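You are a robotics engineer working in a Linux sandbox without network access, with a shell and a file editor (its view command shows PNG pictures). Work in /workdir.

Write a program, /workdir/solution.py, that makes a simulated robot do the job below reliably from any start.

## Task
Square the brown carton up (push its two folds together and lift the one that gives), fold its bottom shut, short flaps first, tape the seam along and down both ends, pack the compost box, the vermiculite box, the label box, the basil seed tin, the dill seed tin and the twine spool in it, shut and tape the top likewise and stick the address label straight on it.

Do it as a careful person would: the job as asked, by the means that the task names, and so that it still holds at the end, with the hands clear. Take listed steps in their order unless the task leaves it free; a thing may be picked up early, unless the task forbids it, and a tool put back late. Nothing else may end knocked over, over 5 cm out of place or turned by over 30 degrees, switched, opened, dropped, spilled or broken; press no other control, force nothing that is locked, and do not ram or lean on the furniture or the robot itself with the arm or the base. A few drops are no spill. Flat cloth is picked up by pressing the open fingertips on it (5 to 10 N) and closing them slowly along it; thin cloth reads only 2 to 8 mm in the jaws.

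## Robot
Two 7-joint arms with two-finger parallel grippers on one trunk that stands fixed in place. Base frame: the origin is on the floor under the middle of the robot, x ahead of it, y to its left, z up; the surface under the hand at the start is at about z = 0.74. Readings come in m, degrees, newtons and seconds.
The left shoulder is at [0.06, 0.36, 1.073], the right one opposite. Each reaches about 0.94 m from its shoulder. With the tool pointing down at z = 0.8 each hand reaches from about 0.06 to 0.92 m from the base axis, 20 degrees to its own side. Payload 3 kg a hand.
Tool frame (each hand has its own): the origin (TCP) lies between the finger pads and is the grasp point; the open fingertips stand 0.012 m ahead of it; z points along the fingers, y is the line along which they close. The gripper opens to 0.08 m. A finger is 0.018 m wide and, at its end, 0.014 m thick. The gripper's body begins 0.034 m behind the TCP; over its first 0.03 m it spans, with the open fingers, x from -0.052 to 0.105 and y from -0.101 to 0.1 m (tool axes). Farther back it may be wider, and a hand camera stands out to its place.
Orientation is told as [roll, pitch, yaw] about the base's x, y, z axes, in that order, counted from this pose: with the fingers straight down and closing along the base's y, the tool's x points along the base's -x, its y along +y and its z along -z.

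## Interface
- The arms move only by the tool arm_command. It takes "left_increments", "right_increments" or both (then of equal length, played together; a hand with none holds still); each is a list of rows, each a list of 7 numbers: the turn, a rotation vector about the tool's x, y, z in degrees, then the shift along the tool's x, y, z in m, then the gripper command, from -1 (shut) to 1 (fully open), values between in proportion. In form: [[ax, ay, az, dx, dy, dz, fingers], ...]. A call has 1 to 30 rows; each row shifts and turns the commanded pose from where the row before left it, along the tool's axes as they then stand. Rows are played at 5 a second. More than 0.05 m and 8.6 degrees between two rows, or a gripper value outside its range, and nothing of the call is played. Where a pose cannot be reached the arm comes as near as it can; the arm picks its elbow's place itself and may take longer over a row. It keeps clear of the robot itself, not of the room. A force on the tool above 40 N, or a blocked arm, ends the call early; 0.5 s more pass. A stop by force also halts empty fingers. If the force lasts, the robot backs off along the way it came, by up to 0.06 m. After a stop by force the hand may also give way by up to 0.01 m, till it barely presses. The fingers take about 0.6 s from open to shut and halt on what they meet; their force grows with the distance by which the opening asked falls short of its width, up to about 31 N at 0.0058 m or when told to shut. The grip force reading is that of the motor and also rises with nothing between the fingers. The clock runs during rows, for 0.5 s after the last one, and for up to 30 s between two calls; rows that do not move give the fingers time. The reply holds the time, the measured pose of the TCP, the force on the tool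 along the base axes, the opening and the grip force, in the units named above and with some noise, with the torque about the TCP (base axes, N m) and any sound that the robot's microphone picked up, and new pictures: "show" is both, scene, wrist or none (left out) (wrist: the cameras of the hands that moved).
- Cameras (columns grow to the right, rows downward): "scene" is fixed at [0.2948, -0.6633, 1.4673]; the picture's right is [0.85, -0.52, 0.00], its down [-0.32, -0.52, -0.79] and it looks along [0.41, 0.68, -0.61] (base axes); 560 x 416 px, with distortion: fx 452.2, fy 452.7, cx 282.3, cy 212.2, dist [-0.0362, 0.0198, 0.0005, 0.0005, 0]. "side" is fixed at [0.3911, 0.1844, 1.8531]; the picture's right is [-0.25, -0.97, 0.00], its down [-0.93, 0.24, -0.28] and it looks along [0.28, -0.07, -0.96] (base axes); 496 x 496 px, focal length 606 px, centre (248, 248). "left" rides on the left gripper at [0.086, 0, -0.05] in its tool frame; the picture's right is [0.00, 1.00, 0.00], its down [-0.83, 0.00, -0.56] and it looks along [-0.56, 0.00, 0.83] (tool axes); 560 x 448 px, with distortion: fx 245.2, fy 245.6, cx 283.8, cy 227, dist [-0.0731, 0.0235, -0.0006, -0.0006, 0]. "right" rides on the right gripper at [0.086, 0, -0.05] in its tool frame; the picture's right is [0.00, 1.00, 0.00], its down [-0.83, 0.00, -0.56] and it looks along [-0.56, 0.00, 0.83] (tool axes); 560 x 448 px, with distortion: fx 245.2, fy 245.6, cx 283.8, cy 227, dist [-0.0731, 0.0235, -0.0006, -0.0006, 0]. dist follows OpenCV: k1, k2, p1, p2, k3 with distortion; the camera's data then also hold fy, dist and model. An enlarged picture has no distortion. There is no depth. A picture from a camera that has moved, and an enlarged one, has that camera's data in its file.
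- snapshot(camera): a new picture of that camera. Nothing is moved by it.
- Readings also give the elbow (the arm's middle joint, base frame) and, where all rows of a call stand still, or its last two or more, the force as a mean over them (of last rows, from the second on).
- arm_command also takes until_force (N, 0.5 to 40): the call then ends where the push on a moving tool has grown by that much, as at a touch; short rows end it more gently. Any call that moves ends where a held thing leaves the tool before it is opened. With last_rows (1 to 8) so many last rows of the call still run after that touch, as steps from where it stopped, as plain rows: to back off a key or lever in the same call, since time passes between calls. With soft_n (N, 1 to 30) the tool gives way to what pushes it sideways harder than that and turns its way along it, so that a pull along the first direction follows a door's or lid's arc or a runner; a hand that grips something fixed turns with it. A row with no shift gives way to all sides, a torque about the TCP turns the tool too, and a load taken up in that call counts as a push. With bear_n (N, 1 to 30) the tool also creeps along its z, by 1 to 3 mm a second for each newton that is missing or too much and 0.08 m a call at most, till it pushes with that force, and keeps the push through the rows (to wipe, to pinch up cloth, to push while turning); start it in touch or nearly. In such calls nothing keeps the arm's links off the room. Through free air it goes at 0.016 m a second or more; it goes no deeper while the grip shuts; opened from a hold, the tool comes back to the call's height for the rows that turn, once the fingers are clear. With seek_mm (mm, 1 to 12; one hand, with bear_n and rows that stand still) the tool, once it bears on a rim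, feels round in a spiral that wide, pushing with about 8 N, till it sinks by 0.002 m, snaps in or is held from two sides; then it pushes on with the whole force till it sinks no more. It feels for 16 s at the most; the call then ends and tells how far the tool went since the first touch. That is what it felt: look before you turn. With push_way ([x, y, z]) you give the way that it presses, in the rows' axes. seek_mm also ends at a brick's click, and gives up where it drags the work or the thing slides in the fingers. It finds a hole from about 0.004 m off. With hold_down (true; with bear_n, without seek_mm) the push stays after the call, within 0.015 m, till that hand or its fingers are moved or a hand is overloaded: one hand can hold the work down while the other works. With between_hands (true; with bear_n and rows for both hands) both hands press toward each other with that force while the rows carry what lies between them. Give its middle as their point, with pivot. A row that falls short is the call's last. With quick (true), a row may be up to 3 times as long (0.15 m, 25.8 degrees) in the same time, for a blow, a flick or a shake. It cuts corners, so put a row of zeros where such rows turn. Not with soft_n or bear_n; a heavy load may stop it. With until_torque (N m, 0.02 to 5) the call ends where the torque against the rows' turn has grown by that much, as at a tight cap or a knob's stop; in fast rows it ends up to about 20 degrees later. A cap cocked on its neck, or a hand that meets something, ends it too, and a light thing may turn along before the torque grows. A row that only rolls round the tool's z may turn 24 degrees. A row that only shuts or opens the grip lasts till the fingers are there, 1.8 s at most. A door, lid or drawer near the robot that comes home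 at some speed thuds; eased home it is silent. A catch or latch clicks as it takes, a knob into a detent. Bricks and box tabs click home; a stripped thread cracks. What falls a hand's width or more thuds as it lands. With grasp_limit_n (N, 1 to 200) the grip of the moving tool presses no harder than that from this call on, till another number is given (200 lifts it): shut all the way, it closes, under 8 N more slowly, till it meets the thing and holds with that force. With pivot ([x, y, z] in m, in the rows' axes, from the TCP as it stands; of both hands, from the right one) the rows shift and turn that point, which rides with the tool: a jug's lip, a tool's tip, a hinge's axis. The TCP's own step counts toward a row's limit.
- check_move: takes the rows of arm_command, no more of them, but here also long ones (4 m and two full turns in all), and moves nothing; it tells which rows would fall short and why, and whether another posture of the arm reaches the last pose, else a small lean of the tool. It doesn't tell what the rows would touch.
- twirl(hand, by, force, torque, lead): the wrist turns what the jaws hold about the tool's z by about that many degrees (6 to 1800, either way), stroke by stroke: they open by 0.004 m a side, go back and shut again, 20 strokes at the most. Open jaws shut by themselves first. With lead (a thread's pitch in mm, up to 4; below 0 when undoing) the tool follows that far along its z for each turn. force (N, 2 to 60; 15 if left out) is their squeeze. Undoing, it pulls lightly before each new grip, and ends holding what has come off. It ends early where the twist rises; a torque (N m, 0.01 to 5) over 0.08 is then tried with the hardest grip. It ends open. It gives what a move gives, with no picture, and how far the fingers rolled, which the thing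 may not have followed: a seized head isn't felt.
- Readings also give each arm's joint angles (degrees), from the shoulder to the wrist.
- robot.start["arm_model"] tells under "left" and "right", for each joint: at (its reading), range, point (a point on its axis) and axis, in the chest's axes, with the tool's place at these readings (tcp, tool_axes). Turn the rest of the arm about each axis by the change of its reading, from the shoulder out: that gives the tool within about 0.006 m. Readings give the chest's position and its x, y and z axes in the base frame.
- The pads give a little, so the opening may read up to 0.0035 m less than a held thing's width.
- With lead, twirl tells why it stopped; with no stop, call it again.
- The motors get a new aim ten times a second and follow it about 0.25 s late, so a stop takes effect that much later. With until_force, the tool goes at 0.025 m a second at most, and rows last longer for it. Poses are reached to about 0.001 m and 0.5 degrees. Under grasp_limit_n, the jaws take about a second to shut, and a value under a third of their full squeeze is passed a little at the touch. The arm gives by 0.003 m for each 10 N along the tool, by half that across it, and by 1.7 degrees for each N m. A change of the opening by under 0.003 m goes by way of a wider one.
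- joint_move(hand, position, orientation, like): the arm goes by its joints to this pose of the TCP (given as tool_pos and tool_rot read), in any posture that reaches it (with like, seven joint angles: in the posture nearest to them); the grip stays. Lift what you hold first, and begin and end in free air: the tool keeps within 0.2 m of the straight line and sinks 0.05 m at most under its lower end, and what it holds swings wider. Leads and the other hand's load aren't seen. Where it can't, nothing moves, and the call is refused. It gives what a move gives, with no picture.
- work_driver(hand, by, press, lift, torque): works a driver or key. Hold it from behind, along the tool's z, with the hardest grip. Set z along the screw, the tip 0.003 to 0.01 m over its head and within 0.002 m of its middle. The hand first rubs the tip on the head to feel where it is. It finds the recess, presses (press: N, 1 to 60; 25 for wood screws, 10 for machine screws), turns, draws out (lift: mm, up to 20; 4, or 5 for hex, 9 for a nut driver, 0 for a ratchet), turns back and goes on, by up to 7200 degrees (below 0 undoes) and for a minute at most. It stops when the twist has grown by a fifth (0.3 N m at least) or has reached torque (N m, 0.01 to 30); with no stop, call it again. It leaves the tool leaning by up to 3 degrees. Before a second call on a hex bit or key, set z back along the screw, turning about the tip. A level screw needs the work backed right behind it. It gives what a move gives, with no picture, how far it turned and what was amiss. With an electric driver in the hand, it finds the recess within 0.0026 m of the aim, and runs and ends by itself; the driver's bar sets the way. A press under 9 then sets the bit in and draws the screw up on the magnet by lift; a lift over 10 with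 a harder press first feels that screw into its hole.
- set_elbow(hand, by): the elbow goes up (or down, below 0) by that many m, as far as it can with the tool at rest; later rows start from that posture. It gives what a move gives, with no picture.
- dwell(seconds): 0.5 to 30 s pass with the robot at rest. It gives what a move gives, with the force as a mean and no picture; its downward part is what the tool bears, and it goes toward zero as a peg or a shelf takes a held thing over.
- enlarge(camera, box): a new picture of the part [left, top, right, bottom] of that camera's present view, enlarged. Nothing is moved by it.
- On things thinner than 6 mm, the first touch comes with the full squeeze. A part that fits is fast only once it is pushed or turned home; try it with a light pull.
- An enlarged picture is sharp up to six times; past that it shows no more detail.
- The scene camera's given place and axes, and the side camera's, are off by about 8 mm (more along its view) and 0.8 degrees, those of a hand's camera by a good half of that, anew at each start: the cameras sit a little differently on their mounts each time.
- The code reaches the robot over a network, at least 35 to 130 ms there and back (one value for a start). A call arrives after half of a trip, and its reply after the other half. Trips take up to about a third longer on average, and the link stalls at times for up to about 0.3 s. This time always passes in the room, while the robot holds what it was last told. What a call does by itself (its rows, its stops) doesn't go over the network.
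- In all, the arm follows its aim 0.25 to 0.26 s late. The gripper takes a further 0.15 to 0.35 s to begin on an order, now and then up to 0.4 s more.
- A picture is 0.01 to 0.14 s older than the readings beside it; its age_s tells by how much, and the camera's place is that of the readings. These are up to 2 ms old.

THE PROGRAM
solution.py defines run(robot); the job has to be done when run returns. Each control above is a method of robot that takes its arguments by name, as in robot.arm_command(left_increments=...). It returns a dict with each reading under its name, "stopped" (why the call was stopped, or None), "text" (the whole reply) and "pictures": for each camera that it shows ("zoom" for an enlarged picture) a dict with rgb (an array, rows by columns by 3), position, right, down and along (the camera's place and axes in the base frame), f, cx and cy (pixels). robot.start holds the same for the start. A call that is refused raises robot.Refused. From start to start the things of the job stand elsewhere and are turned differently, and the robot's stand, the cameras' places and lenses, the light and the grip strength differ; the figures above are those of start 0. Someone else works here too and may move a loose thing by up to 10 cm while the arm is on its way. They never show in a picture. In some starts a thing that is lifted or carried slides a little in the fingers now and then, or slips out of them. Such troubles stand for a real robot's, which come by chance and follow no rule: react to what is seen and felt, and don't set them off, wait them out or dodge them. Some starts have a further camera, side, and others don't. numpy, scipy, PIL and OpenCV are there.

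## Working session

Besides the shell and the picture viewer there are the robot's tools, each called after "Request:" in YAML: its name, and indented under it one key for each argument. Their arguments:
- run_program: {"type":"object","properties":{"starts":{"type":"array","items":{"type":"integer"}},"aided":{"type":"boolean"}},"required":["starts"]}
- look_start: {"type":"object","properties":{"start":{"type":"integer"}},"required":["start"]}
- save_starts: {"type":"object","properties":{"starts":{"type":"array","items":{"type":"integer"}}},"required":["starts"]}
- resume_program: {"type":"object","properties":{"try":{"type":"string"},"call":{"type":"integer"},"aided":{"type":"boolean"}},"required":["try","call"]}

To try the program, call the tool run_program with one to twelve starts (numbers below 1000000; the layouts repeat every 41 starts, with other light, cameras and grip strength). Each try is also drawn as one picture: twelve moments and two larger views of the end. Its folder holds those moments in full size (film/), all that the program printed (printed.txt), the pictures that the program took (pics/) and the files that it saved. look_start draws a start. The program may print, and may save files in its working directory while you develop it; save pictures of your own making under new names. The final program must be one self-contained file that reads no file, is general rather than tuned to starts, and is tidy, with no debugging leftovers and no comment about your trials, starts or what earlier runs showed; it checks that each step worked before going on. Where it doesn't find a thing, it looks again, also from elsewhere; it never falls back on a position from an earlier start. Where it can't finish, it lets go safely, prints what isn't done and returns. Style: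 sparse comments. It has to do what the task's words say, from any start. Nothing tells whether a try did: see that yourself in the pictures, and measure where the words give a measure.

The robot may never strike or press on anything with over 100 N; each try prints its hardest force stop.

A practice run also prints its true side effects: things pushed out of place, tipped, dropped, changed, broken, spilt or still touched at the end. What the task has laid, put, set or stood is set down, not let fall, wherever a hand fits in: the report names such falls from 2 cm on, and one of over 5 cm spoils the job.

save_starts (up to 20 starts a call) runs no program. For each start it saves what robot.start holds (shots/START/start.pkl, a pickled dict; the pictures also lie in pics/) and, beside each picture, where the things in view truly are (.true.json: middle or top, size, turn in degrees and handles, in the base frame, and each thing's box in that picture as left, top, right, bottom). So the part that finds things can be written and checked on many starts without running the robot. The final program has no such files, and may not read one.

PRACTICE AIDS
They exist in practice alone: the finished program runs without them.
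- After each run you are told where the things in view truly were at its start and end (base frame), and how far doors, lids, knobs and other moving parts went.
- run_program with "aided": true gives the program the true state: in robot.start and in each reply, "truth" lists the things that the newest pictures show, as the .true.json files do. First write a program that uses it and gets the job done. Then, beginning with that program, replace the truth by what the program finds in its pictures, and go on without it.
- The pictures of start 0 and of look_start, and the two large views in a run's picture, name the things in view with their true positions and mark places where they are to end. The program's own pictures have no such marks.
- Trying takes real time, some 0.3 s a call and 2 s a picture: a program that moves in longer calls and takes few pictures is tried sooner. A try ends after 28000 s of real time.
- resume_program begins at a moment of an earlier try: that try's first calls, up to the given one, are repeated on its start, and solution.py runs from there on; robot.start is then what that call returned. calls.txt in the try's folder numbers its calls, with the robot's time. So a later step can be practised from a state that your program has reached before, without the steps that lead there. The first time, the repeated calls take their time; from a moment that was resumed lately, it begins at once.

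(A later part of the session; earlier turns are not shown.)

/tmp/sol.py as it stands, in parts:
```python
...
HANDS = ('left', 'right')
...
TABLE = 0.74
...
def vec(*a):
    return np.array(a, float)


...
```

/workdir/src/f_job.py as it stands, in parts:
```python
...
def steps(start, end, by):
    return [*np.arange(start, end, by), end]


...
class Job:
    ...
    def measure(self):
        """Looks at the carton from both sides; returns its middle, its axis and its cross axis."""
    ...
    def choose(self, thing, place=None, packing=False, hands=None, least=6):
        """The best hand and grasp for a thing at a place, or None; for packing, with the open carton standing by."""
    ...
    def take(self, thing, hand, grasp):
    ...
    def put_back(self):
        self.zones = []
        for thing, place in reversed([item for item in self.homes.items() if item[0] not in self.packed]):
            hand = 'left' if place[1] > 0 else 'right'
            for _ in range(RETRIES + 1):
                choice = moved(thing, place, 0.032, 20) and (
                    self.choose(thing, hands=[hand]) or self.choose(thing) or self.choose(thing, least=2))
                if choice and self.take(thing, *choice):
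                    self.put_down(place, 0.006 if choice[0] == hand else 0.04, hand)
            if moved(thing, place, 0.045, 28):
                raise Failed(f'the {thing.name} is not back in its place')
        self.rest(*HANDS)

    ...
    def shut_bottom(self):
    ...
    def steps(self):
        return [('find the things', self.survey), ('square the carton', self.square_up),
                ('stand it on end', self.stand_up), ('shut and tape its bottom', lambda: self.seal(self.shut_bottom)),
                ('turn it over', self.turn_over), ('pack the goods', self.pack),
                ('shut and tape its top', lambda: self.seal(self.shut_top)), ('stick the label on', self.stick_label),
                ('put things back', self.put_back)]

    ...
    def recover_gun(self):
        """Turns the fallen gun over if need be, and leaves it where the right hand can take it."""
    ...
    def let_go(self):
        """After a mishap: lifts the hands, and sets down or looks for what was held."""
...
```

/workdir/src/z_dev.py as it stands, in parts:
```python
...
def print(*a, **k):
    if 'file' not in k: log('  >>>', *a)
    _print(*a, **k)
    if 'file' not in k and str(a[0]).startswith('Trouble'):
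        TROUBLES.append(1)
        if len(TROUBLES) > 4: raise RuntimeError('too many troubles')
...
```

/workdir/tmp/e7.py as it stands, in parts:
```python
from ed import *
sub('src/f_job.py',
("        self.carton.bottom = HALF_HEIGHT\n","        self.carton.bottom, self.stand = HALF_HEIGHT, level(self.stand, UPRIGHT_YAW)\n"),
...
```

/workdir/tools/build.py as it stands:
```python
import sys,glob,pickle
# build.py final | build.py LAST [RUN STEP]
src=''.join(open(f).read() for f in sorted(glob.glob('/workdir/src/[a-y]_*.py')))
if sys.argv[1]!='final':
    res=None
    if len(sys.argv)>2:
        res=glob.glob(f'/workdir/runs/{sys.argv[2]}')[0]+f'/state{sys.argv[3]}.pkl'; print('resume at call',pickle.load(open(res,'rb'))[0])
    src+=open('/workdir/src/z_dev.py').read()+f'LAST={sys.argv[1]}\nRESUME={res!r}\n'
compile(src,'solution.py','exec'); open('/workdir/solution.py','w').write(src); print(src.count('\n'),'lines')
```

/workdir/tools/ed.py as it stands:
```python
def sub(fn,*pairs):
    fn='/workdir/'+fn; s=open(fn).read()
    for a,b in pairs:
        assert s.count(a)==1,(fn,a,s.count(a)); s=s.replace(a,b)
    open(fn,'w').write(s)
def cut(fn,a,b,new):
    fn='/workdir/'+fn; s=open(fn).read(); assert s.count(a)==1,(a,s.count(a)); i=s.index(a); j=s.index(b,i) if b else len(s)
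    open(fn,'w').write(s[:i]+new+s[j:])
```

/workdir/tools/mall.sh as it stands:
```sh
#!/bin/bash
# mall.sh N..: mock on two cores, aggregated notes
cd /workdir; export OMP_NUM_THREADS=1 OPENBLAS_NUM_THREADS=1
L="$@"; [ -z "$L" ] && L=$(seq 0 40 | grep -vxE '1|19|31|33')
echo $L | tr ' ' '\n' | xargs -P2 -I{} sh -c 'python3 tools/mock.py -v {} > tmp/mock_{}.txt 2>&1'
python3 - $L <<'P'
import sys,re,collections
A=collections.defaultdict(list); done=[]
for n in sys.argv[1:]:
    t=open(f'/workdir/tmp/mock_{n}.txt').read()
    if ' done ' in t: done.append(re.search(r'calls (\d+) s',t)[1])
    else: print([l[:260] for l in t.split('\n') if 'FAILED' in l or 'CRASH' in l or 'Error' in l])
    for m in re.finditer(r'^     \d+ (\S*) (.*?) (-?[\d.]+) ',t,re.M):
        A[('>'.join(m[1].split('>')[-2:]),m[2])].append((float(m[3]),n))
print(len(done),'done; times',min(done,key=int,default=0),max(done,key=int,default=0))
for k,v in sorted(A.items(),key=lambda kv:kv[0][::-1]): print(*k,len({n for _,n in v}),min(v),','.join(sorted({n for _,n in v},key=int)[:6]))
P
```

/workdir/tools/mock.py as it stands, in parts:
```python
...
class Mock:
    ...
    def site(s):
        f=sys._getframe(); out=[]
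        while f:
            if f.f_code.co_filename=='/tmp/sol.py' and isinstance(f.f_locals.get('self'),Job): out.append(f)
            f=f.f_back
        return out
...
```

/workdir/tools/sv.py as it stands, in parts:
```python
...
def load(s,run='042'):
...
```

```bash
cd /workdir && PYTHONPATH=tools python3 - <<'E'
from ed import *
sub('src/f_job.py',('''and (
                    self.choose(thing, hands=[hand]) or self.choose(thing) or self.choose(thing, least=2))
''','''and (self.choose(thing, hands=[hand]) or self.choose(thing, least=2))
'''))
E
cat tools/mock.py
```

```text
"""Offline kinematic mock: python errors, reach, clearances. usage: mock.py [-v] [-fast] N.."""
import sys,glob,pickle,time,traceback,os
import numpy as np
sys.path.insert(0,'/workdir/tools'); import fol,arm2
src=''.join(open(f).read() for f in sorted(glob.glob('/workdir/src/[a-y]_*.py')))
open(f'/tmp/sol{os.getpid()}.py','w').write(src); os.replace(f'/tmp/sol{os.getpid()}.py','/tmp/sol.py'); exec(compile(src,'/tmp/sol.py','exec'))
np.set_printoptions(precision=3,suppress=True,linewidth=170)
ST=pickle.load(open('/workdir/shots/0/start.pkl','rb')); AM=ST['arm_model']
def fkp(h,q):
    m=AM[h]; R=np.eye(3); t=vec(0,0,1.073); P=[]
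    for i in range(7):
        a=unit(m['axis'][i]); p=np.array(m['point'][i]); P.append(R@p+t)
        Q=turn(a,q[i]-m['at'][i]); t=t+R@(p-Q@p); R=R@Q
    return np.array(P)
COL={'flat carton':(150,110,70),'carton':(150,110,70),'tape gun':(170,40,35),'address label':(235,235,235),'leaflet':(205,200,180),'compost box':(150,110,70),'vermiculite box':(210,180,50),'label box':(225,225,225),'basil seed tin':(50,130,60),'dill seed tin':(50,90,170),'twine spool':(160,120,75)}
TRACE=os.environ.get('TRACE')
class Mock:
    class Refused(Exception): pass
    def __init__(s,lay,verbose):
        s.lay,s.tab=lay; s.v=verbose; s.n=0; s.t=0; s.job=None; s.notes={}; s.held={}
        s.p={h:vec(*ST[h+'_tool_pos']) for h in HANDS}; s.R={h:DOWN.copy() for h in HANDS}; s.q={h:vec(*ST[h+'_joint angles']) for h in HANDS}
        s.g={h:.08 for h in HANDS}; s.F={h:np.zeros(3) for h in HANDS}; s.start=dict(s.reply(),arm_model=AM); s.ob={}
    def reply(s,stopped=None,text=''):
        s.n+=1; o=dict(t=s.t,stopped=stopped,text=text,pictures={})
        for h in HANDS:
            o.update({h+'_tool_pos':s.p[h].tolist(),h+'_tool_rot':Rotation.from_matrix(s.R[h]@DOWN.T).as_euler('xyz',degrees=True).tolist(),h+'_contact_force':s.F[h].tolist(),h+'_ft_torque':[0,0,0],h+'_finger_gap':s.g[h],h+'_joint angles':s.q[h].tolist(),h+'_gripper_force':0})
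        return o
    def site(s):
        f=sys._getframe(); out=[]
        while f:
            if f.f_code.co_filename=='/tmp/sol.py' and isinstance(f.f_locals.get('self'),Job): out.append(f)
            f=f.f_back
        return out
    def note(s,kind,val,extra=''):
        k=('>'.join(f'{f.f_code.co_name}:{f.f_lineno}' for f in s.site()[::-1] if f.f_code.co_name not in('look','attempt'))[-60:],kind)
        if k not in s.notes or val<s.notes[k][0]: s.notes[k]=(val,extra,s.n)
    def check(s,h):
        j=s.job; p,R=s.p[h],s.R[h]; names=[f.f_code.co_name for f in s.site()]
        pts=hand_points(s.g[h]); pts=p+pts[pts[:,2]>-.2]@R.T; P=fkp(h,s.q[h])
        arm=np.vstack([np.linspace(P[3],P[5],8),np.linspace(P[5],p-.16*R[:,2],4)])
        for t in s.world():
            if t.name in s.held.values() : continue
            key=(t.name,tuple(t.pose),getattr(t,'middle',0))
            if key not in s.ob: s.ob[key]=[ConvexHull(placed(b+(np.arange(len(b))%2)[:,None]*vec(0,0,1e-4),t.pose)).equations for b in t.bodies()]
            d=min((pts@E[:,:3].T+E[:,3]).max(1).min() for E in s.ob[key]); a=min((arm@E[:,:3].T+E[:,3]).max(1).min() for E in s.ob[key])-.055
            box=t.name in('carton','flat carton'); transit=any(n in('look','rest') for n in names) or sys._getframe(3).f_code.co_name in('fly','steer') or sys._getframe(2).f_code.co_name=='steer'
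            mine=any(f.f_locals.get('thing') is t for f in s.site()) or t.name=='address label' and 'peel_label' in names
            if (d<.003 and not (box and not transit) and not (mine and not transit)) : s.note(f'{h} hand near {t.name}',d)
            if a<(-.01 if box else .01): s.note(f'{h} ARM near {t.name}',a)
        if h in s.held and s.held[h]=='tape gun':
            G=np.vstack(j.gun.bodies()); hp,hR,_=hand_pose(vec(0,0,0),GUN_GRASP); G=(placed(G,vec(0,0,0))-hp)@hR@R.T+p
            for t in s.world():
                if t is j.gun or t.name=='carton' and sys._getframe(2).f_code.co_name!='steer' and sys._getframe(3).f_code.co_name!='fly': continue
                d=min((G@E[:,:3].T+E[:,3]).max(1).min() for E in s.ob[(t.name,tuple(t.pose),getattr(t,'middle',0))])
                if d<.002: s.note(f'GUN near {t.name}',d)
        o=OTHER[h]; Po=fkp(o,s.q[o]); oa=np.vstack([np.linspace(Po[3],Po[5],8),np.linspace(Po[5],s.p[o]-.07*s.R[o][:,2],5)])
        d=arm2.gap(s.q['left'],s.q['right'],s.g['left'],s.g['right'])
        if d[0]<.05: s.note('arms close '+d[1]+'/'+d[2],d[0])
        if s.held.get(h)=='tape gun':
            d=np.linalg.norm(np.vstack([G,pts])[:,None]-oa,axis=-1).min()-.06
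            if d<.015: s.note('gun/hand near other arm',d)
        if pts[:,2].min()<TABLE-.006: s.note(f'{h} under table',pts[:,2].min()-TABLE)
    def track(s,h,p,R,like=None):
        if like is not None:
            q,m=postures(h,p,R)
            if not len(q): raise s.Refused('no')
            i=np.argmin(((q-like)**2).sum(1)); q1,ok=fol.follow(h,q[i],*s.off(h,p,R))
            P=np.array([fol.fk(h,s.q[h]+(q1-s.q[h])*t)[0] for t in np.linspace(0,1,9)]); dev=np.linalg.norm(P-np.linspace(P[0],P[-1],9),axis=1).max()
            if dev>.2 or P[:,2].min()<min(P[0,2],P[-1,2])-.05: s.note(f'{h} REFUSED',-dev); raise s.Refused('no way')
            if dev>.1: s.note(f'{h} jm swing',-dev)
            q0=s.q[h]
            for t in (.25,.5,.75) if dev>.02 else ():
                s.q[h]=q0+(q1-q0)*t; s.p[h],s.R[h]=fol.fk(h,s.q[h])[:2]; s.check(h)
        else: q1,ok=fol.follow(h,s.q[h],*s.off(h,p,R))
        m=np.minimum(q1-JOINT_MIN,JOINT_MAX-q1); m[[0,2]]+=10*(abs(q1[1])<25)
        if not ok: s.note(f'{h} SHORT',-1,(p,q1.round())); return False
        if m.min()<3 or q1[3]>169: s.note(f'{h} margin j{m.argmin()+1}',m.min(),(p,q1.round()))
        if abs(q1[4])>100 and s.held.get(h)!='tape gun' and abs(q1[5])<25: s.note(f'{h} wrist spin',-abs(q1[4]),q1.round())
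        s.q[h]=q1; s.p[h]=p; s.R[h]=R; return True
    def off(s,h,p,R): return p,R
    def arm_command(s,**kw):
        rows={h:kw[h+'_increments'] for h in HANDS if h+'_increments' in kw}; n={len(r) for r in rows.values()}
        assert len(n)==1 and 1<=min(n)<=30,n
        import json; json.dumps(kw)
        fr=s.site(); name=fr[0].f_code.co_name; stop=None; text=''
        for h,rs in rows.items():
            for r in rs:
                assert len(r)==7 and dist(r[:3])<=8.6 and dist(r[3:6])<=.05 and -1<=r[6]<=1,r
        for i in range(min(n)):
            for h,rs in rows.items():
                r=rs[i]; g=(r[6]+1)*.04
                if g<.001 and name=='take': s.held[h]=fr[0].f_locals['thing'].name; s.w=fr[0].f_locals['grasp'].width-.001
                if g>.001: s.held.pop(h,None)
                s.g[h]=s.w if h in s.held else g
                if dist(r[:6])>0:
                    if not s.track(h,s.p[h]+s.R[h]@r[3:6],s.R[h]@Rotation.from_rotvec(r[:3],degrees=True).as_matrix()): return s.reply()
                    s.check(h)
            s.t+=.2 if 'until_force' not in kw else max(.2,dist(r[3:6])/.025)
        s.t+=.7
        if TRACE and TRACE in [f.f_code.co_name for f in fr]: print('      ',s.n,fr[0].f_code.co_name,fr[0].f_lineno,*[f'{h[0]} {s.p[h]} {s.q[h].round().astype(int).tolist()}' for h in rows])
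        if 'until_force' in kw and name!='take':
            f=sys._getframe(); back=0
            while f and f.f_code.co_name!='touch': f=f.f_back
            if f: back=dist(f.f_locals['way'])
            s.p[h]=s.p[h]-back*unit(s.R[h]@r[3:6]); stop='changed by as much as was asked'
        for h in HANDS: s.F[h]=np.zeros(3)
        if name=='tumble' and 'u' in fr[0].f_locals and 'gap' in fr[0].f_locals and 'squeeze' not in fr[0].f_locals: u=fr[0].f_locals['u']; s.F={'right':7*u,'left':-7*u}
        if name=='tumble' and 'squeeze' in fr[0].f_locals and min(n)>12: s.job.carton.pose=vec(5,5,*s.job.carton.pose[2:])
        return s.reply(stop,'heard: rip' if name in('tape','roll') else '')
    def joint_move(s,hand,position,orientation,like):
        s.nj=getattr(s,'nj',0)+1
        R=Rotation.from_euler('xyz',orientation,degrees=True).as_matrix()@DOWN
        s.track(hand,vec(*position),R,vec(*like)); s.check(hand); s.t+=2.5
        if TRACE and TRACE in [f.f_code.co_name for f in s.site()]: print('       jm',hand[0],s.p[hand],s.q[hand].round())
        return s.reply()
    def set_elbow(s,hand,by):
        s.ne=getattr(s,'ne',0)+1
        s.q[hand]=fol.elbow_up(hand,s.q[hand]); s.t+=2; return s.reply()
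    def dwell(s,seconds): s.t+=seconds; return s.reply()
    def world(s):
        j=s.job; out=[]
        for t in [j.flat if j.carton.pose is None else j.carton,j.gun,j.label,j.leaflet]+[g for g in j.goods if g not in j.packed]:
            if t.pose is None:
                import copy; t=copy.copy(t); t.pose=s.lay[t.name]
            out.append(t)
        return out
    def snapshot(s,camera):
        h=camera; A=(s.R[h]@CAMERA_AXES).T
        pic=dict(position=s.p[h]+s.R[h]@CAMERA,right=A[0],down=A[1],along=A[2],f=245.2,fy=245.6,cx=283.8,cy=227,dist=[-0.0731,0.0235,-0.0006,-0.0006,0],rgb=np.full((448,560,3),(120,150,125),np.uint8))
        if not FAST:
            v=View(pic,np.zeros(9),.08,None); im=pic['rgb']
            for t in sorted(s.world(),key=lambda t:-dist(t.centre(),v.eye)):
                for b in t.shape(t.pose):
                    c=placed(b,t.pose); c=(c[:,None,None]+(c[None,:,None]-c[:,None,None])*vec(0,.25,.5)[:,None]).reshape(-1,3); c=c[v.local(c)[:,2]>.03]
                    if len(c)>3:
                        px=v.pixels(c); cv2.fillConvexPoly(im,(px[hull(px)]*16).astype(np.int32),COL[t.name],cv2.LINE_AA,4)
            s.lastpic=im
        s.n+=1; return dict(pictures={h:pic},text='')
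def draw(j,n):
    S=420; px=lambda p:(int((0.8-p[1])*S),int((1.15-p[0])*S)); im=np.full((int(1.15*S),int(1.6*S),3),255,np.uint8)
    poly=lambda P,c:cv2.polylines(im,[np.array([px(p) for p in P])],True,c,1,cv2.LINE_AA)
    poly(j.table,(0,160,0))
    for z in j.zones: poly(z,(255,120,0))
    for t in j.others():
        for b in t.bodies(): poly(ground(b,t.pose),(0,0,255) if t is j.gun else (0,0,0))
        cv2.putText(im,t.name[:4],px(t.pose),0,.35,(200,0,0))
    for h in HANDS: cv2.circle(im,px(SHOULDER[h]),int(.08*S),(0,0,0)); cv2.circle(im,px(j.arms.place(h)),5,(200,0,200),-1)
    cv2.putText(im,str(n),(5,20),0,.7,(0,0,0)); cv2.imwrite(f'/workdir/tmp/d{n}.png',im)
_route=route
def route(model,hand,start,approach,work,bias):
    r=_route(model,hand,start,approach,work,bias)
    if r[1] is None: print('    no posture',hand,[(i,len(approach),p.round(2).tolist(),R[:,2].round(1).tolist()) for i,(p,R) in enumerate(approach) if not len(postures(hand,p,R)[0])][:2])
    return r
if __name__=='__main__':
    FAST='-slow' not in sys.argv; V='-v' in sys.argv
    _follow,_find,_fit=follow,find,fit
    for n in [int(a) for a in sys.argv[1:] if a[0]!='-']:
        lay=pickle.load(open(f'/workdir/tmp/lays/{n}.pkl','rb')); m=Mock(lay,V); job=m.job=Job(m); t0=time.time()
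        def find(t,*a,**k):
            if t.pose is None: t.pose=lay[0][t.name].copy()
            return True
        def follow(t,views):
            if not FAST and t.name=='carton':
                p=t.pose.copy(); ok=_follow(t,views); print('   follow',ok,t.pose-p,agreement(t,views)); t.pose=p
            return True
        if FAST: agreement=lambda *a:(1,1)
        def fit(*a,**k):
            if not FAST and len(a)==3: _fit(*a)
        hub_slip=lambda v:np.zeros(3)
        coloured=lambda v,p,c:float(len(v)>1)
        Job.tape_contrast=lambda j:1
        bare_cells=lambda v:np.c_[lay[1],np.full(len(lay[1]),TABLE)]
        if os.path.exists('/workdir/tools/mockpatch.py'): exec(open('/workdir/tools/mockpatch.py').read())
        try:
            for name,step in job.steps():
                step()
                if V: print('  ',name,m.n,round(m.t))
            draw(job,n)
            print(n,'done',m.n,'calls',round(m.t),'s; cpu',round(time.time()-t0),'jm',m.nj,'elbow',getattr(m,'ne',0))
        except Failed as e: draw(job,n); print(n,'FAILED',name,e,[f'{f.name}:{f.lineno}' for f in traceback.extract_tb(e.__traceback__)][1:])
        except Exception: print(n,'CRASH',traceback.format_exc()[-900:])
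        for k,v in m.notes.items():
            if not (k[1].startswith("arms close") and v[0]>.03 or "raise_wall" in k[0] and "ARM" in k[1] or "splay" in k[0] and "j4" in k[1]): print('    ',v[2],*k,round(v[0],3),v[1] if V else '')
```

```bash
cd /workdir && cat > tmp/mprop.py <<'E'
import sys; sys.argv=['x']
__name__='m'; exec(open('/workdir/tools/mock.py').read()); FAST=True
lay=pickle.load(open('/workdir/tmp/lays/6.pkl','rb'))
for P,over in [((0.734,-0.349,296.2,50,17.3,33.5),False),((0.734,-0.349,296.2,-25,10,20),True),((0.7,-0.4,200,-30,-10,20),False)]:
    m=Mock(lay,True); job=m.job=Job(m); t0=time.time()
    def find(t,*a,**k):
        if t.pose is None: t.pose=lay[0][t.name].copy()
        return True
    follow=lambda *a:True; agreement=lambda *a:(1,1); fit=lambda *a,**k:0; hub_slip=lambda v:np.zeros(3); coloured=lambda v,p,c:float(len(v)>1); Job.tape_contrast=lambda j:1
    bare_cells=lambda v:np.c_[lay[1],np.full(len(lay[1]),TABLE)]
    for name,step in job.steps()[:3]: step()
    job.shut_bottom(); job.measure(); job.take(job.gun,*job.choose(job.gun)); m.notes={}
    S=[0]
    def find_fallen(t,*a):
        if not S[0]: t.lay(over); t.pose=vec(*P); S[0]=1
        return True
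    _ac=m.arm_command
    def ac(_ac=_ac,m=m,**kw):
        if 'pass_gun' in [f.f_code.co_name for f in m.site()] and 'grasp_limit_n' in kw:
            for h in HANDS:
                if kw.get(h+'_increments',[[0]])[0][-1]==-1: m.held[h]='tape gun'
        if 'pass_gun' in [f.f_code.co_name for f in m.site()]: kw.pop('until_force',None)
        return _ac(**kw)
    m.arm_command=ac; m.held.pop('right'); m.g['right']=0
    try:
        job.let_go(); print('choice',job.choose(job.gun)); job.recover_gun(); print(P,'done',m.n,round(m.t),round(time.time()-t0),job.gun.pose,job.holding)
        for name,step in job.steps()[3:]: step()
    except Failed as e: print(P,'FAILED',e,[f'{f.name}:{f.lineno}' for f in traceback.extract_tb(e.__traceback__)][1:])
    for k,v in m.notes.items():
        if not (k[1].startswith("arms close") and v[0]>.03): print('    ',v[2],*k,round(v[0],3))
E
python3 tmp/mprop.py 2>&1 | tail -40; (tools/mall.sh $(seq 0 40) > tmp/mall.out 2>&1 &)
```

```text
choice ('right', Grasp(spot=array([0.036, 0.017, 0.021]), bearing=180, pitch=25, width=0.023, opening=0.06, cant=15))
(0.734, -0.349, 296.2, 50, 17.3, 33.5) done 145 263 6 [  0.704  -0.439 326.2  ] seam
     135 recover_gun:2104>put_aside:1474>take:1388 GUN near address label -0.0
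     244 pack:1941>open_top:1938>splay:1717 right wrist spin -107.847
     246 pack:1941>open_top:1938>splay:1718 right wrist spin -107.846
choice ('right', Grasp(spot=array([ 0.081, -0.017,  0.013]), bearing=180, pitch=28.5, width=0.023, opening=0.06, cant=-30))
(0.734, -0.349, 296.2, -25, 10, 20) done 182 337 14 [  0.329  -0.319 311.2  ] None
     150 recover_gun:2106>pass_gun:2079 arms close body/fing 0.02
     151 recover_gun:2106>pass_gun:2080 arms close fing/fing 0.018
     151 recover_gun:2106>pass_gun:2080 gun/hand near other arm 0.001
     152 recover_gun:2106>pass_gun:2085 arms close body/fing 0.02
     284 pack:1941>open_top:1938>splay:1717 right wrist spin -107.847
     286 pack:1941>open_top:1938>splay:1718 right wrist spin -107.846
choice ('right', Grasp(spot=array([0.036, 0.017, 0.021]), bearing=180, pitch=25, width=0.023, opening=0.06, cant=0))
(0.7, -0.4, 200, -30, -10, 20) done 149 270 6 [  0.685  -0.415 200.   ] seam
     256 pack:1941>open_top:1938>splay:1717 right wrist spin -107.847
     258 pack:1941>open_top:1938>splay:1718 right wrist spin -107.846
```

```bash
cd /workdir; while pgrep -f tools/mock.py >/dev/null; do sleep 5; done; cat tmp/mall.out | cut -c1-200 | head -60
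```

```text
41 done; times 917 1339
measure:1332>rest:1234 left REFUSED 2 (-0.076, '25') 5,25
raise_wall:1623>rest:1234 left REFUSED 3 (-0.082, '25') 5,25,27
square_up:1633>feel_folds:1587 left hand near leaflet 1 (-0.003, '7') 7
square_up:1633>raise_wall:1622 left hand near vermiculite box 1 (0.001, '25') 25
put_down:1468>set_down:1434 left margin j4 1 (4.935, '33') 33
raise_wall:1623>rest:1232 left margin j4 4 (4.111, '6') 6,11,26,33
square_up:1633>raise_wall:1622 left margin j4 3 (4.377, '6') 6,26,33
stand_up:1682>tumble:1660 left margin j4 11 (1.285, '11') 6,7,11,14,20,21
stand_up:1682>tumble:1662 left margin j4 6 (1.808, '11') 6,11,14,26,33,37
turn_over:1691>tumble:1675 left margin j4 2 (4.56, '15') 7,15
take:1383>approach:1372 left margin j7 1 (2.781, '7') 7
raise_wall:1623>rest:1232 left wrist spin 5 (-108.142, '20') 7,20,21,34,39
square_up:1633>raise_wall:1621 left wrist spin 6 (-140.734, '20') 7,11,20,21,34,39
square_up:1633>raise_wall:1622 left wrist spin 6 (-140.015, '20') 7,11,20,21,34,39
stand_up:1682>tumble:1662 left wrist spin 15 (-148.907, '0') 0,7,8,16,17,20
stand_up:1682>tumble:1665 left wrist spin 15 (-148.223, '0') 0,7,8,16,17,20
stand_up:1682>tumble:1673 left wrist spin 10 (-135.168, '27') 0,8,16,17,22,24
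take:1383>approach:1372 right hand near carton 1 (0.001, '4') 4
bring_flat:1550>drag:1483 right hand near tape gun 3 (-0.003, '30') 27,30,32
put_down:1468>set_down:1434 right hand near tape gun 1 (0.003, '1') 1
bring_flat:1549>approach:1372 right margin j4 2 (4.59, '33') 10,33
put_down:1468>set_down:1439 right margin j4 1 (4.925, '33') 33
seal:1832>rest:1232 right margin j4 1 (3.431, '40') 40
stick_label:2010>peel_label:1990 right margin j6 3 (1.644, '34') 2,15,34
stick_label:2010>peel_label:1991 right margin j6 3 (2.781, '34') 2,15,34
open_top:1938>splay:1717 right wrist spin 39 (-107.847, '0') 0,1,2,3,4,5
open_top:1938>splay:1718 right wrist spin 39 (-107.846, '0') 0,1,2,3,4,5
put_down:1468>set_down:1439 right wrist spin 1 (-112.173, '2') 2
seal:1820>take:1387 right wrist spin 2 (-103.481, '24') 17,24
seal:1831>set_down:1439 right wrist spin 1 (-106.197, '2') 2
stand_up:1682>tumble:1660 right wrist spin 6 (-103.93, '15') 3,4,12,15,23,38
stick_label:2010>peel_label:1989 right wrist spin 9 (-133.987, '28') 18,20,21,27,28,30
stick_label:2010>peel_label:1990 right wrist spin 10 (-141.296, '28') 5,18,20,21,26,27
stick_label:2010>peel_label:1991 right wrist spin 10 (-140.519, '28') 5,18,20,21,26,27
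stick_label:2010>peel_label:1992 right wrist spin 8 (-138.238, '28') 18,20,21,27,28,32
stick_label:2010>peel_label:1994 right wrist spin 9 (-137.41, '28') 17,18,20,21,27,28
stick_label:2024 right wrist spin 2 (-108.965, '28') 17,28
```

```bash
cd /workdir && pgrep -fa mock.py; python3 tools/build.py 12 && wc -l solution.py && ls runs | tail -3
```

```text
2254 lines
2254 solution.py
059_start211
059_start215
059_start236
```

Request:
run_program:
  starts: [211,209,213,220]

```text
start 211: the program ran to its end; ended at 980 s after 466 calls; force stops 0; side effects: none; picture: runs/060_start211/film.png
truly, at the start (base frame, m): brown carton middle [0.564, 0.168, 0.742], turned -80.0 degrees; compost box middle [0.495, 0.35, 0.76], turned 52.0 degrees; brown carton inside top [0.52, 0.16, 0.818], turned -80.0 degrees; vermiculite box middle [0.605, 0.382, 0.758], turned 176.0 degrees; label box middle [0.728, 0.28, 0.75], turned -96.0 degrees; basil seed tin middle [0.53, 0.462, 0.752], turned 106.0 degrees; dill seed tin middle [0.706, 0.504, 0.752], turned -161.0 degrees; twine spool middle [0.807, 0.452, 0.76], turned -130.0 degrees; address label middle [0.773, -0.248, 0.815], turned -115.0 degrees; brown carton back wall middle [0.59, 0.02, 0.751], turned to 178.0 degrees (shut 90.0, open 0.0); brown carton back top flap middle [0.678, 0.036, 0.751], turned to 0.0 degrees (shut 90.0, open 0.0); brown carton back bottom flap middle [0.503, 0.005, 0.751], turned to 0.0 degrees (shut 90.0, open 0.0); brown carton front top flap middle [0.652, 0.184, 0.742], turned to 0.0 degrees (shut 90.0, open 0.0); brown carton left wall middle [0.559, 0.198, 0.748], turned to 2.0 degrees (shut 90.0, open 0.0); leaflet middle [0.881, 0.055, 0.873], turned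 -90.0 degrees; brown carton left top flap middle [0.643, 0.213, 0.748], turned to 0.0 degrees (shut 90.0, open 0.0)
truly, at the end (base frame, m): brown carton middle [0.532, 0.003, 0.792], turned -55.0 degrees; compost box middle [0.428, -0.016, 0.767], turned -55.0 degrees; vermiculite box middle [0.482, -0.099, 0.765], turned 125.0 degrees; label box middle [0.482, -0.008, 0.756], turned -54.0 degrees; basil seed tin middle [0.433, -0.022, 0.8], turned -82.0 degrees; dill seed tin middle [0.461, -0.064, 0.797], turned -167.0 degrees; twine spool middle [0.523, -0.071, 0.774], turned -84.0 degrees; address label middle [0.501, -0.021, 0.845], turned 34.0 degrees; red tape gun middle [0.543, -0.374, 0.769], turned -92.0 degrees; teaspoon middle [0.59, -0.7, 0.857], turned -15.0 degrees; bowl of vermiculite middle [0.73, -0.7, 0.875], turned -90.0 degrees; plant mister trigger middle [0.927, -0.655, 1.03], turned to -0.0 degrees (shut 0.0, open 20.0); plant mister middle [0.9, -0.67, 0.962], turned -150.0 degrees; label feeder middle [0.797, -0.259, 0.777], turned -115.0 degrees
truly, parts that move: brown carton back wall turns from 90 (shut) to 0 (open) degrees: 178 at the start, 46.3 to 178 on the way, 89.7 at the end; brown carton back top flap turns from 90 (shut) to 0 (open) degrees: 0 at the start, -132.8 to 90 on the way, 89.8 at the end; brown carton back bottom flap turns from 90 (shut) to 0 (open) degrees: 0 at the start, -68.6 to 90.3 on the way, 90 at the end; brown carton front top flap turns from 90 (shut) to 0 (open) degrees: 0 at the start, -132 to 90 on the way, 90 at the end; brown carton left wall turns from 90 (shut) to 0 (open) degrees: 2 at the start, 2 to 92.5 on the way, 90.3 at the end; brown carton left top flap turns from 90 (shut) to 0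 (open) degrees: 0 at the start, 0 to 95.3 on the way, 89.7 at the end; brown carton left bottom flap turns from 90 (shut) to 0 (open) degrees: 0 at the start, 0 to 143.1 on the way, 89.7 at the end; brown carton front bottom flap turns from 90 (shut) to 0 (open) degrees: 0 at the start, -68.2 to 90.3 on the way, 90 at the end
Trouble: stopped in row 17 (left hand): the held thing left the tool.

start 209: the program ran to its end; ended at 956 s after 456 calls; force stops 0; side effects: none; picture: runs/060_start209/film.png
truly, at the start (base frame, m): compost box middle [0.801, 0.35, 0.76], turned 49.0 degrees; brown carton inside top [0.471, 0.052, 0.818], turned -171.0 degrees; vermiculite box middle [0.68, 0.2, 0.758], turned -88.0 degrees; label box middle [0.778, 0.149, 0.75], turned 176.0 degrees; basil seed tin middle [0.499, 0.228, 0.752], turned -2.0 degrees; dill seed tin middle [0.64, 0.316, 0.752], turned -163.0 degrees; twine spool middle [0.672, 0.008, 0.76], turned 56.0 degrees; address label middle [0.901, -0.304, 0.815], turned -115.0 degrees; brown carton left top flap middle [0.52, -0.071, 0.748], turned to 0.0 degrees (shut 90.0, open 0.0); brown carton front top flap middle [0.491, -0.08, 0.742], turned to 0.0 degrees (shut 90.0, open 0.0); brown carton left wall middle [0.507, 0.013, 0.748], turned to 2.0 degrees (shut 90.0, open 0.0); brown carton left bottom flap middle [0.495, 0.097, 0.748], turned to 0.0 degrees (shut 90.0, open 0.0); brown carton front bottom flap middle [0.464, 0.096, 0.742], turned to 0.0 degrees (shut 90.0, open 0.0); brown carton back bottom flap middle [0.316, 0.074, 0.751], turned to 0.0 degrees (shut 90.0, open 0.0); leaflet middle [0.951, 0.038, 0.873], turned -91.0 degrees; brown carton right bottom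 flap middle [0.287, 0.065, 0.744], turned to -0.0 degrees (shut 90.0, open 0.0)
truly, at the end (base frame, m): brown carton middle [0.522, 0.018, 0.792], turned -54.0 degrees; compost box middle [0.417, -0.003, 0.767], turned -53.0 degrees; brown carton inside top [0.46, -0.027, 0.748], turned -54.0 degrees; vermiculite box middle [0.474, -0.085, 0.765], turned -53.0 degrees; label box middle [0.472, 0.008, 0.756], turned 129.0 degrees; basil seed tin middle [0.425, -0.004, 0.8], turned 170.0 degrees; dill seed tin middle [0.453, -0.05, 0.794], turned -152.0 degrees; twine spool middle [0.513, -0.056, 0.774], turned -69.0 degrees; address label middle [0.49, -0.004, 0.845], turned 36.0 degrees; red tape gun middle [0.526, -0.4, 0.769], turned -95.0 degrees; teaspoon middle [0.64, -0.75, 0.857], turned -15.0 degrees; bowl of vermiculite middle [0.78, -0.75, 0.875], turned -90.0 degrees
truly, parts that move: brown carton left top flap turns from 90 (shut) to 0 (open) degrees: 0 at the start, 0 to 94.6 on the way, 89.7 at the end; brown carton front top flap turns from 90 (shut) to 0 (open) degrees: 0 at the start, -132.6 to 90.1 on the way, 90 at the end; brown carton left wall turns from 90 (shut) to 0 (open) degrees: 2 at the start, 2 to 93.6 on the way, 89.8 at the end; brown carton left bottom flap turns from 90 (shut) to 0 (open) degrees: 0 at the start, 0 to 141.2 on the way, 89.7 at the end; brown carton front bottom flap turns from 90 (shut) to 0 (open) degrees: 0 at the start, -67.6 to 90.3 on the way, 90 at the end; brown carton back bottom flap turns from 90 (shut) to 0 (open) degrees: 0 at the start, -68.9 to 90.3 on the way, 90 at the end; brown carton right bottom flap turns from 90 (shut) to 0 (open) degrees: -0 at the start, -0 to 136.8 on the way, 89.7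 at the end; brown carton back top flap turns from 90 (shut) to 0 (open) degrees: 0 at the start, -132.5 to 90.1 on the way, 89.8 at the end

start 213: the program ran to its end; ended at 1392 s after 665 calls; force stops 2, the hardest at 40 N; side effects: label box was let fall 2 cm into its place; picture: runs/060_start213/film.png
truly, at the start (base frame, m): brown carton middle [0.616, 0.035, 0.742], turned -98.0 degrees; compost box middle [0.506, 0.22, 0.76], turned 117.0 degrees; brown carton inside top [0.572, 0.041, 0.818], turned -98.0 degrees; vermiculite box middle [0.616, 0.218, 0.758], turned -140.0 degrees; label box middle [0.855, 0.321, 0.75], turned -52.0 degrees; basil seed tin middle [0.687, 0.438, 0.752], turned 85.0 degrees; dill seed tin middle [0.614, 0.379, 0.752], turned 67.0 degrees; twine spool middle [0.706, 0.242, 0.76], turned 66.0 degrees; address label middle [0.834, -0.334, 0.815], turned -116.0 degrees; brown carton back bottom flap middle [0.507, -0.101, 0.751], turned to 0.0 degrees (shut 90.0, open 0.0); brown carton right bottom flap middle [0.507, -0.131, 0.744], turned to -0.0 degrees (shut 90.0, open 0.0); brown carton back wall middle [0.595, -0.114, 0.751], turned to 178.0 degrees (shut 90.0, open 0.0); brown carton front bottom flap middle [0.528, 0.047, 0.742], turned to 0.0 degrees (shut 90.0, open 0.0); brown carton back top flap middle [0.683, -0.126, 0.751], turned to 0.0 degrees (shut 90.0, open 0.0); brown carton left bottom flap middle [0.536, 0.077, 0.748], turned to 0.0 degrees (shut 90.0, open 0.0); brown carton left wall middle [0.62, 0.065, 0.748], turned to 2.0 degrees (shut 90.0, open 0.0)
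truly, at the end (base frame, m): brown carton middle [0.524, 0.008, 0.793], turned -57.0 degrees; compost box middle [0.421, -0.013, 0.767], turned -57.0 degrees; brown carton inside top [0.46, -0.034, 0.748], turned -57.0 degrees; vermiculite box middle [0.472, -0.094, 0.765], turned 122.0 degrees; label box middle [0.471, 0.0, 0.757], turned -55.0 degrees; basil seed tin middle [0.421, -0.016, 0.8], turned -107.0 degrees; dill seed tin middle [0.45, -0.062, 0.798], turned 65.0 degrees; twine spool middle [0.507, -0.062, 0.767], turned 66.0 degrees; address label middle [0.493, -0.018, 0.847], turned 32.0 degrees; red tape gun middle [0.488, -0.393, 0.769], turned -83.0 degrees; teaspoon middle [0.59, -0.75, 0.857], turned -15.0 degrees; bowl of vermiculite middle [0.73, -0.75, 0.875], turned -90.0 degrees; plant mister trigger middle [0.927, -0.705, 1.03], turned to -0.0 degrees (shut 0.0, open 20.0); plant mister middle [0.9, -0.72, 0.962], turned -150.0 degrees; label feeder middle [0.857, -0.345, 0.777], turned -116.0 degrees
truly, parts that move: brown carton back bottom flap turns from 90 (shut) to 0 (open) degrees: 0 at the start, -68.6 to 90.3 on the way, 90 at the end; brown carton right bottom flap turns from 90 (shut) to 0 (open) degrees: -0 at the start, -0 to 143.4 on the way, 89.7 at the end; brown carton back wall turns from 90 (shut) to 0 (open) degrees: 178 at the start, 47.5 to 178 on the way, 90.4 at the end; brown carton front bottom flap turns from 90 (shut) to 0 (open) degrees: 0 at the start, -68.2 to 90.3 on the way, 90 at the end; brown carton back top flap turns from 90 (shut) to 0 (open) degrees: 0 at the start, -133.5 to 90 on the way, 89.7 at the end; brown carton left bottom flap turns from 90 (shut) to 0 (open) degrees: 0 at the start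, 0 to 142.5 on the way, 89.7 at the end; brown carton left wall turns from 90 (shut) to 0 (open) degrees: 2 at the start, 2 to 91.3 on the way, 89.6 at the end; brown carton right wall turns from 90 (shut) to 0 (open) degrees: 2 at the start, 2 to 132.5 on the way, 89.6 at the end
Trouble: stopped (right hand): the held thing left the tool.
Trouble: stopped in row 10 (right hand): the held thing left the tool.
Trouble: stopped in row 28 (right hand): the held thing left the tool.

start 220: the program ran to its end; ended at 1041 s after 524 calls; force stops 0; side effects: none; picture: runs/060_start220/film.png
truly, at the start (base frame, m): brown carton middle [0.652, 0.058, 0.742], turned -103.0 degrees; compost box middle [0.453, 0.404, 0.76], turned -8.0 degrees; brown carton inside top [0.609, 0.068, 0.818], turned -103.0 degrees; vermiculite box middle [0.629, 0.416, 0.758], turned -54.0 degrees; label box middle [0.721, 0.307, 0.75], turned -115.0 degrees; basil seed tin middle [0.595, 0.293, 0.752], turned -19.0 degrees; dill seed tin middle [0.408, 0.287, 0.752], turned -19.0 degrees; twine spool middle [0.832, 0.445, 0.76], turned 56.0 degrees; address label middle [0.768, -0.253, 0.815], turned -73.0 degrees; brown carton back bottom flap middle [0.531, -0.067, 0.751], turned to 0.0 degrees (shut 90.0, open 0.0); brown carton right bottom flap middle [0.528, -0.098, 0.744], turned to -0.0 degrees (shut 90.0, open 0.0); brown carton back wall middle [0.618, -0.088, 0.751], turned to 178.0 degrees (shut 90.0, open 0.0); brown carton right wall middle [0.611, -0.117, 0.744], turned to 2.0 degrees (shut 90.0, open 0.0); brown carton front bottom flap middle [0.566, 0.079, 0.742], turned to 0.0 degrees (shut 90.0, open 0.0); brown carton left bottom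 flap middle [0.577, 0.107, 0.748], turned to 0.0 degrees (shut 90.0, open 0.0); brown carton left wall middle [0.659, 0.087, 0.748], turned to 2.0 degrees (shut 90.0, open 0.0)
truly, at the end (base frame, m): brown carton middle [0.397, -0.079, 0.866], turned -53.0 degrees; compost box middle [0.453, 0.404, 0.76], turned -8.0 degrees; brown carton inside top [0.459, -0.033, 0.911], turned -53.0 degrees; vermiculite box middle [0.629, 0.416, 0.758], turned -54.0 degrees; label box middle [0.721, 0.307, 0.75], turned -115.0 degrees; basil seed tin middle [0.595, 0.293, 0.752], turned -19.0 degrees; dill seed tin middle [0.364, 0.316, 0.752], turned -20.0 degrees; twine spool middle [0.832, 0.445, 0.76], turned 56.0 degrees; address label middle [0.768, -0.253, 0.815], turned -73.0 degrees; brown carton right bottom flap middle [0.5, -0.088, 0.913], turned to 89.9 degrees (shut 90.0, open 0.0); brown carton left bottom flap middle [0.418, 0.021, 0.913], turned to 89.9 degrees (shut 90.0, open 0.0); brown carton front bottom flap middle [0.428, -0.056, 0.917], turned to 90.2 degrees (shut 90.0, open 0.0); brown carton back bottom flap middle [0.49, -0.01, 0.917], turned to 90.3 degrees (shut 90.0, open 0.0); brown carton right wall middle [0.523, -0.119, 0.866], turned to 89.8 degrees (shut 90.0, open 0.0); brown carton left wall middle [0.395, 0.052, 0.866], turned to 89.8 degrees (shut 90.0, open 0.0); brown carton back wall middle [0.521, 0.012, 0.866], turned to 90.2 degrees (shut 90.0, open 0.0)
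truly, parts that move: brown carton back bottom flap turns from 90 (shut) to 0 (open) degrees: 0 at the start, -68 to 90.3 on the way, 90.3 at the end; brown carton right bottom flap turns from 90 (shut) to 0 (open) degrees: -0 at the start, -0 to 142.8 on the way, 89.9 at the end; brown carton back wall turns from 90 (shut) to 0 (open) degrees: 178 at the start, 47.5 to 178 on the way, 90.2 at the end; brown carton right wall turns from 90 (shut) to 0 (open) degrees: 2 at the start, 2 to 132.5 on the way, 89.8 at the end; brown carton front bottom flap turns from 90 (shut) to 0 (open) degrees: 0 at the start, -70 to 90.3 on the way, 90.2 at the end; brown carton left bottom flap turns from 90 (shut) to 0 (open) degrees: 0 at the start, 0 to 140.2 on the way, 89.9 at the end; brown carton left wall turns from 90 (shut) to 0 (open) degrees: 2 at the start, 2 to 91.4 on the way, 89.8 at the end; brown carton right top flap turns from 90 (shut) to 0 (open) degrees: -0 at the start, -0 to -0 on the way, -0 at the end
Trouble: the tape does not hold all along.
Trouble: the tape does not hold all along.
Trouble: the tape does not hold all along.
Trouble: the tape does not hold all along.
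Trouble: the tape does not hold all along.
FAILED shut and tape its bottom RuntimeError('too many troubles')
```

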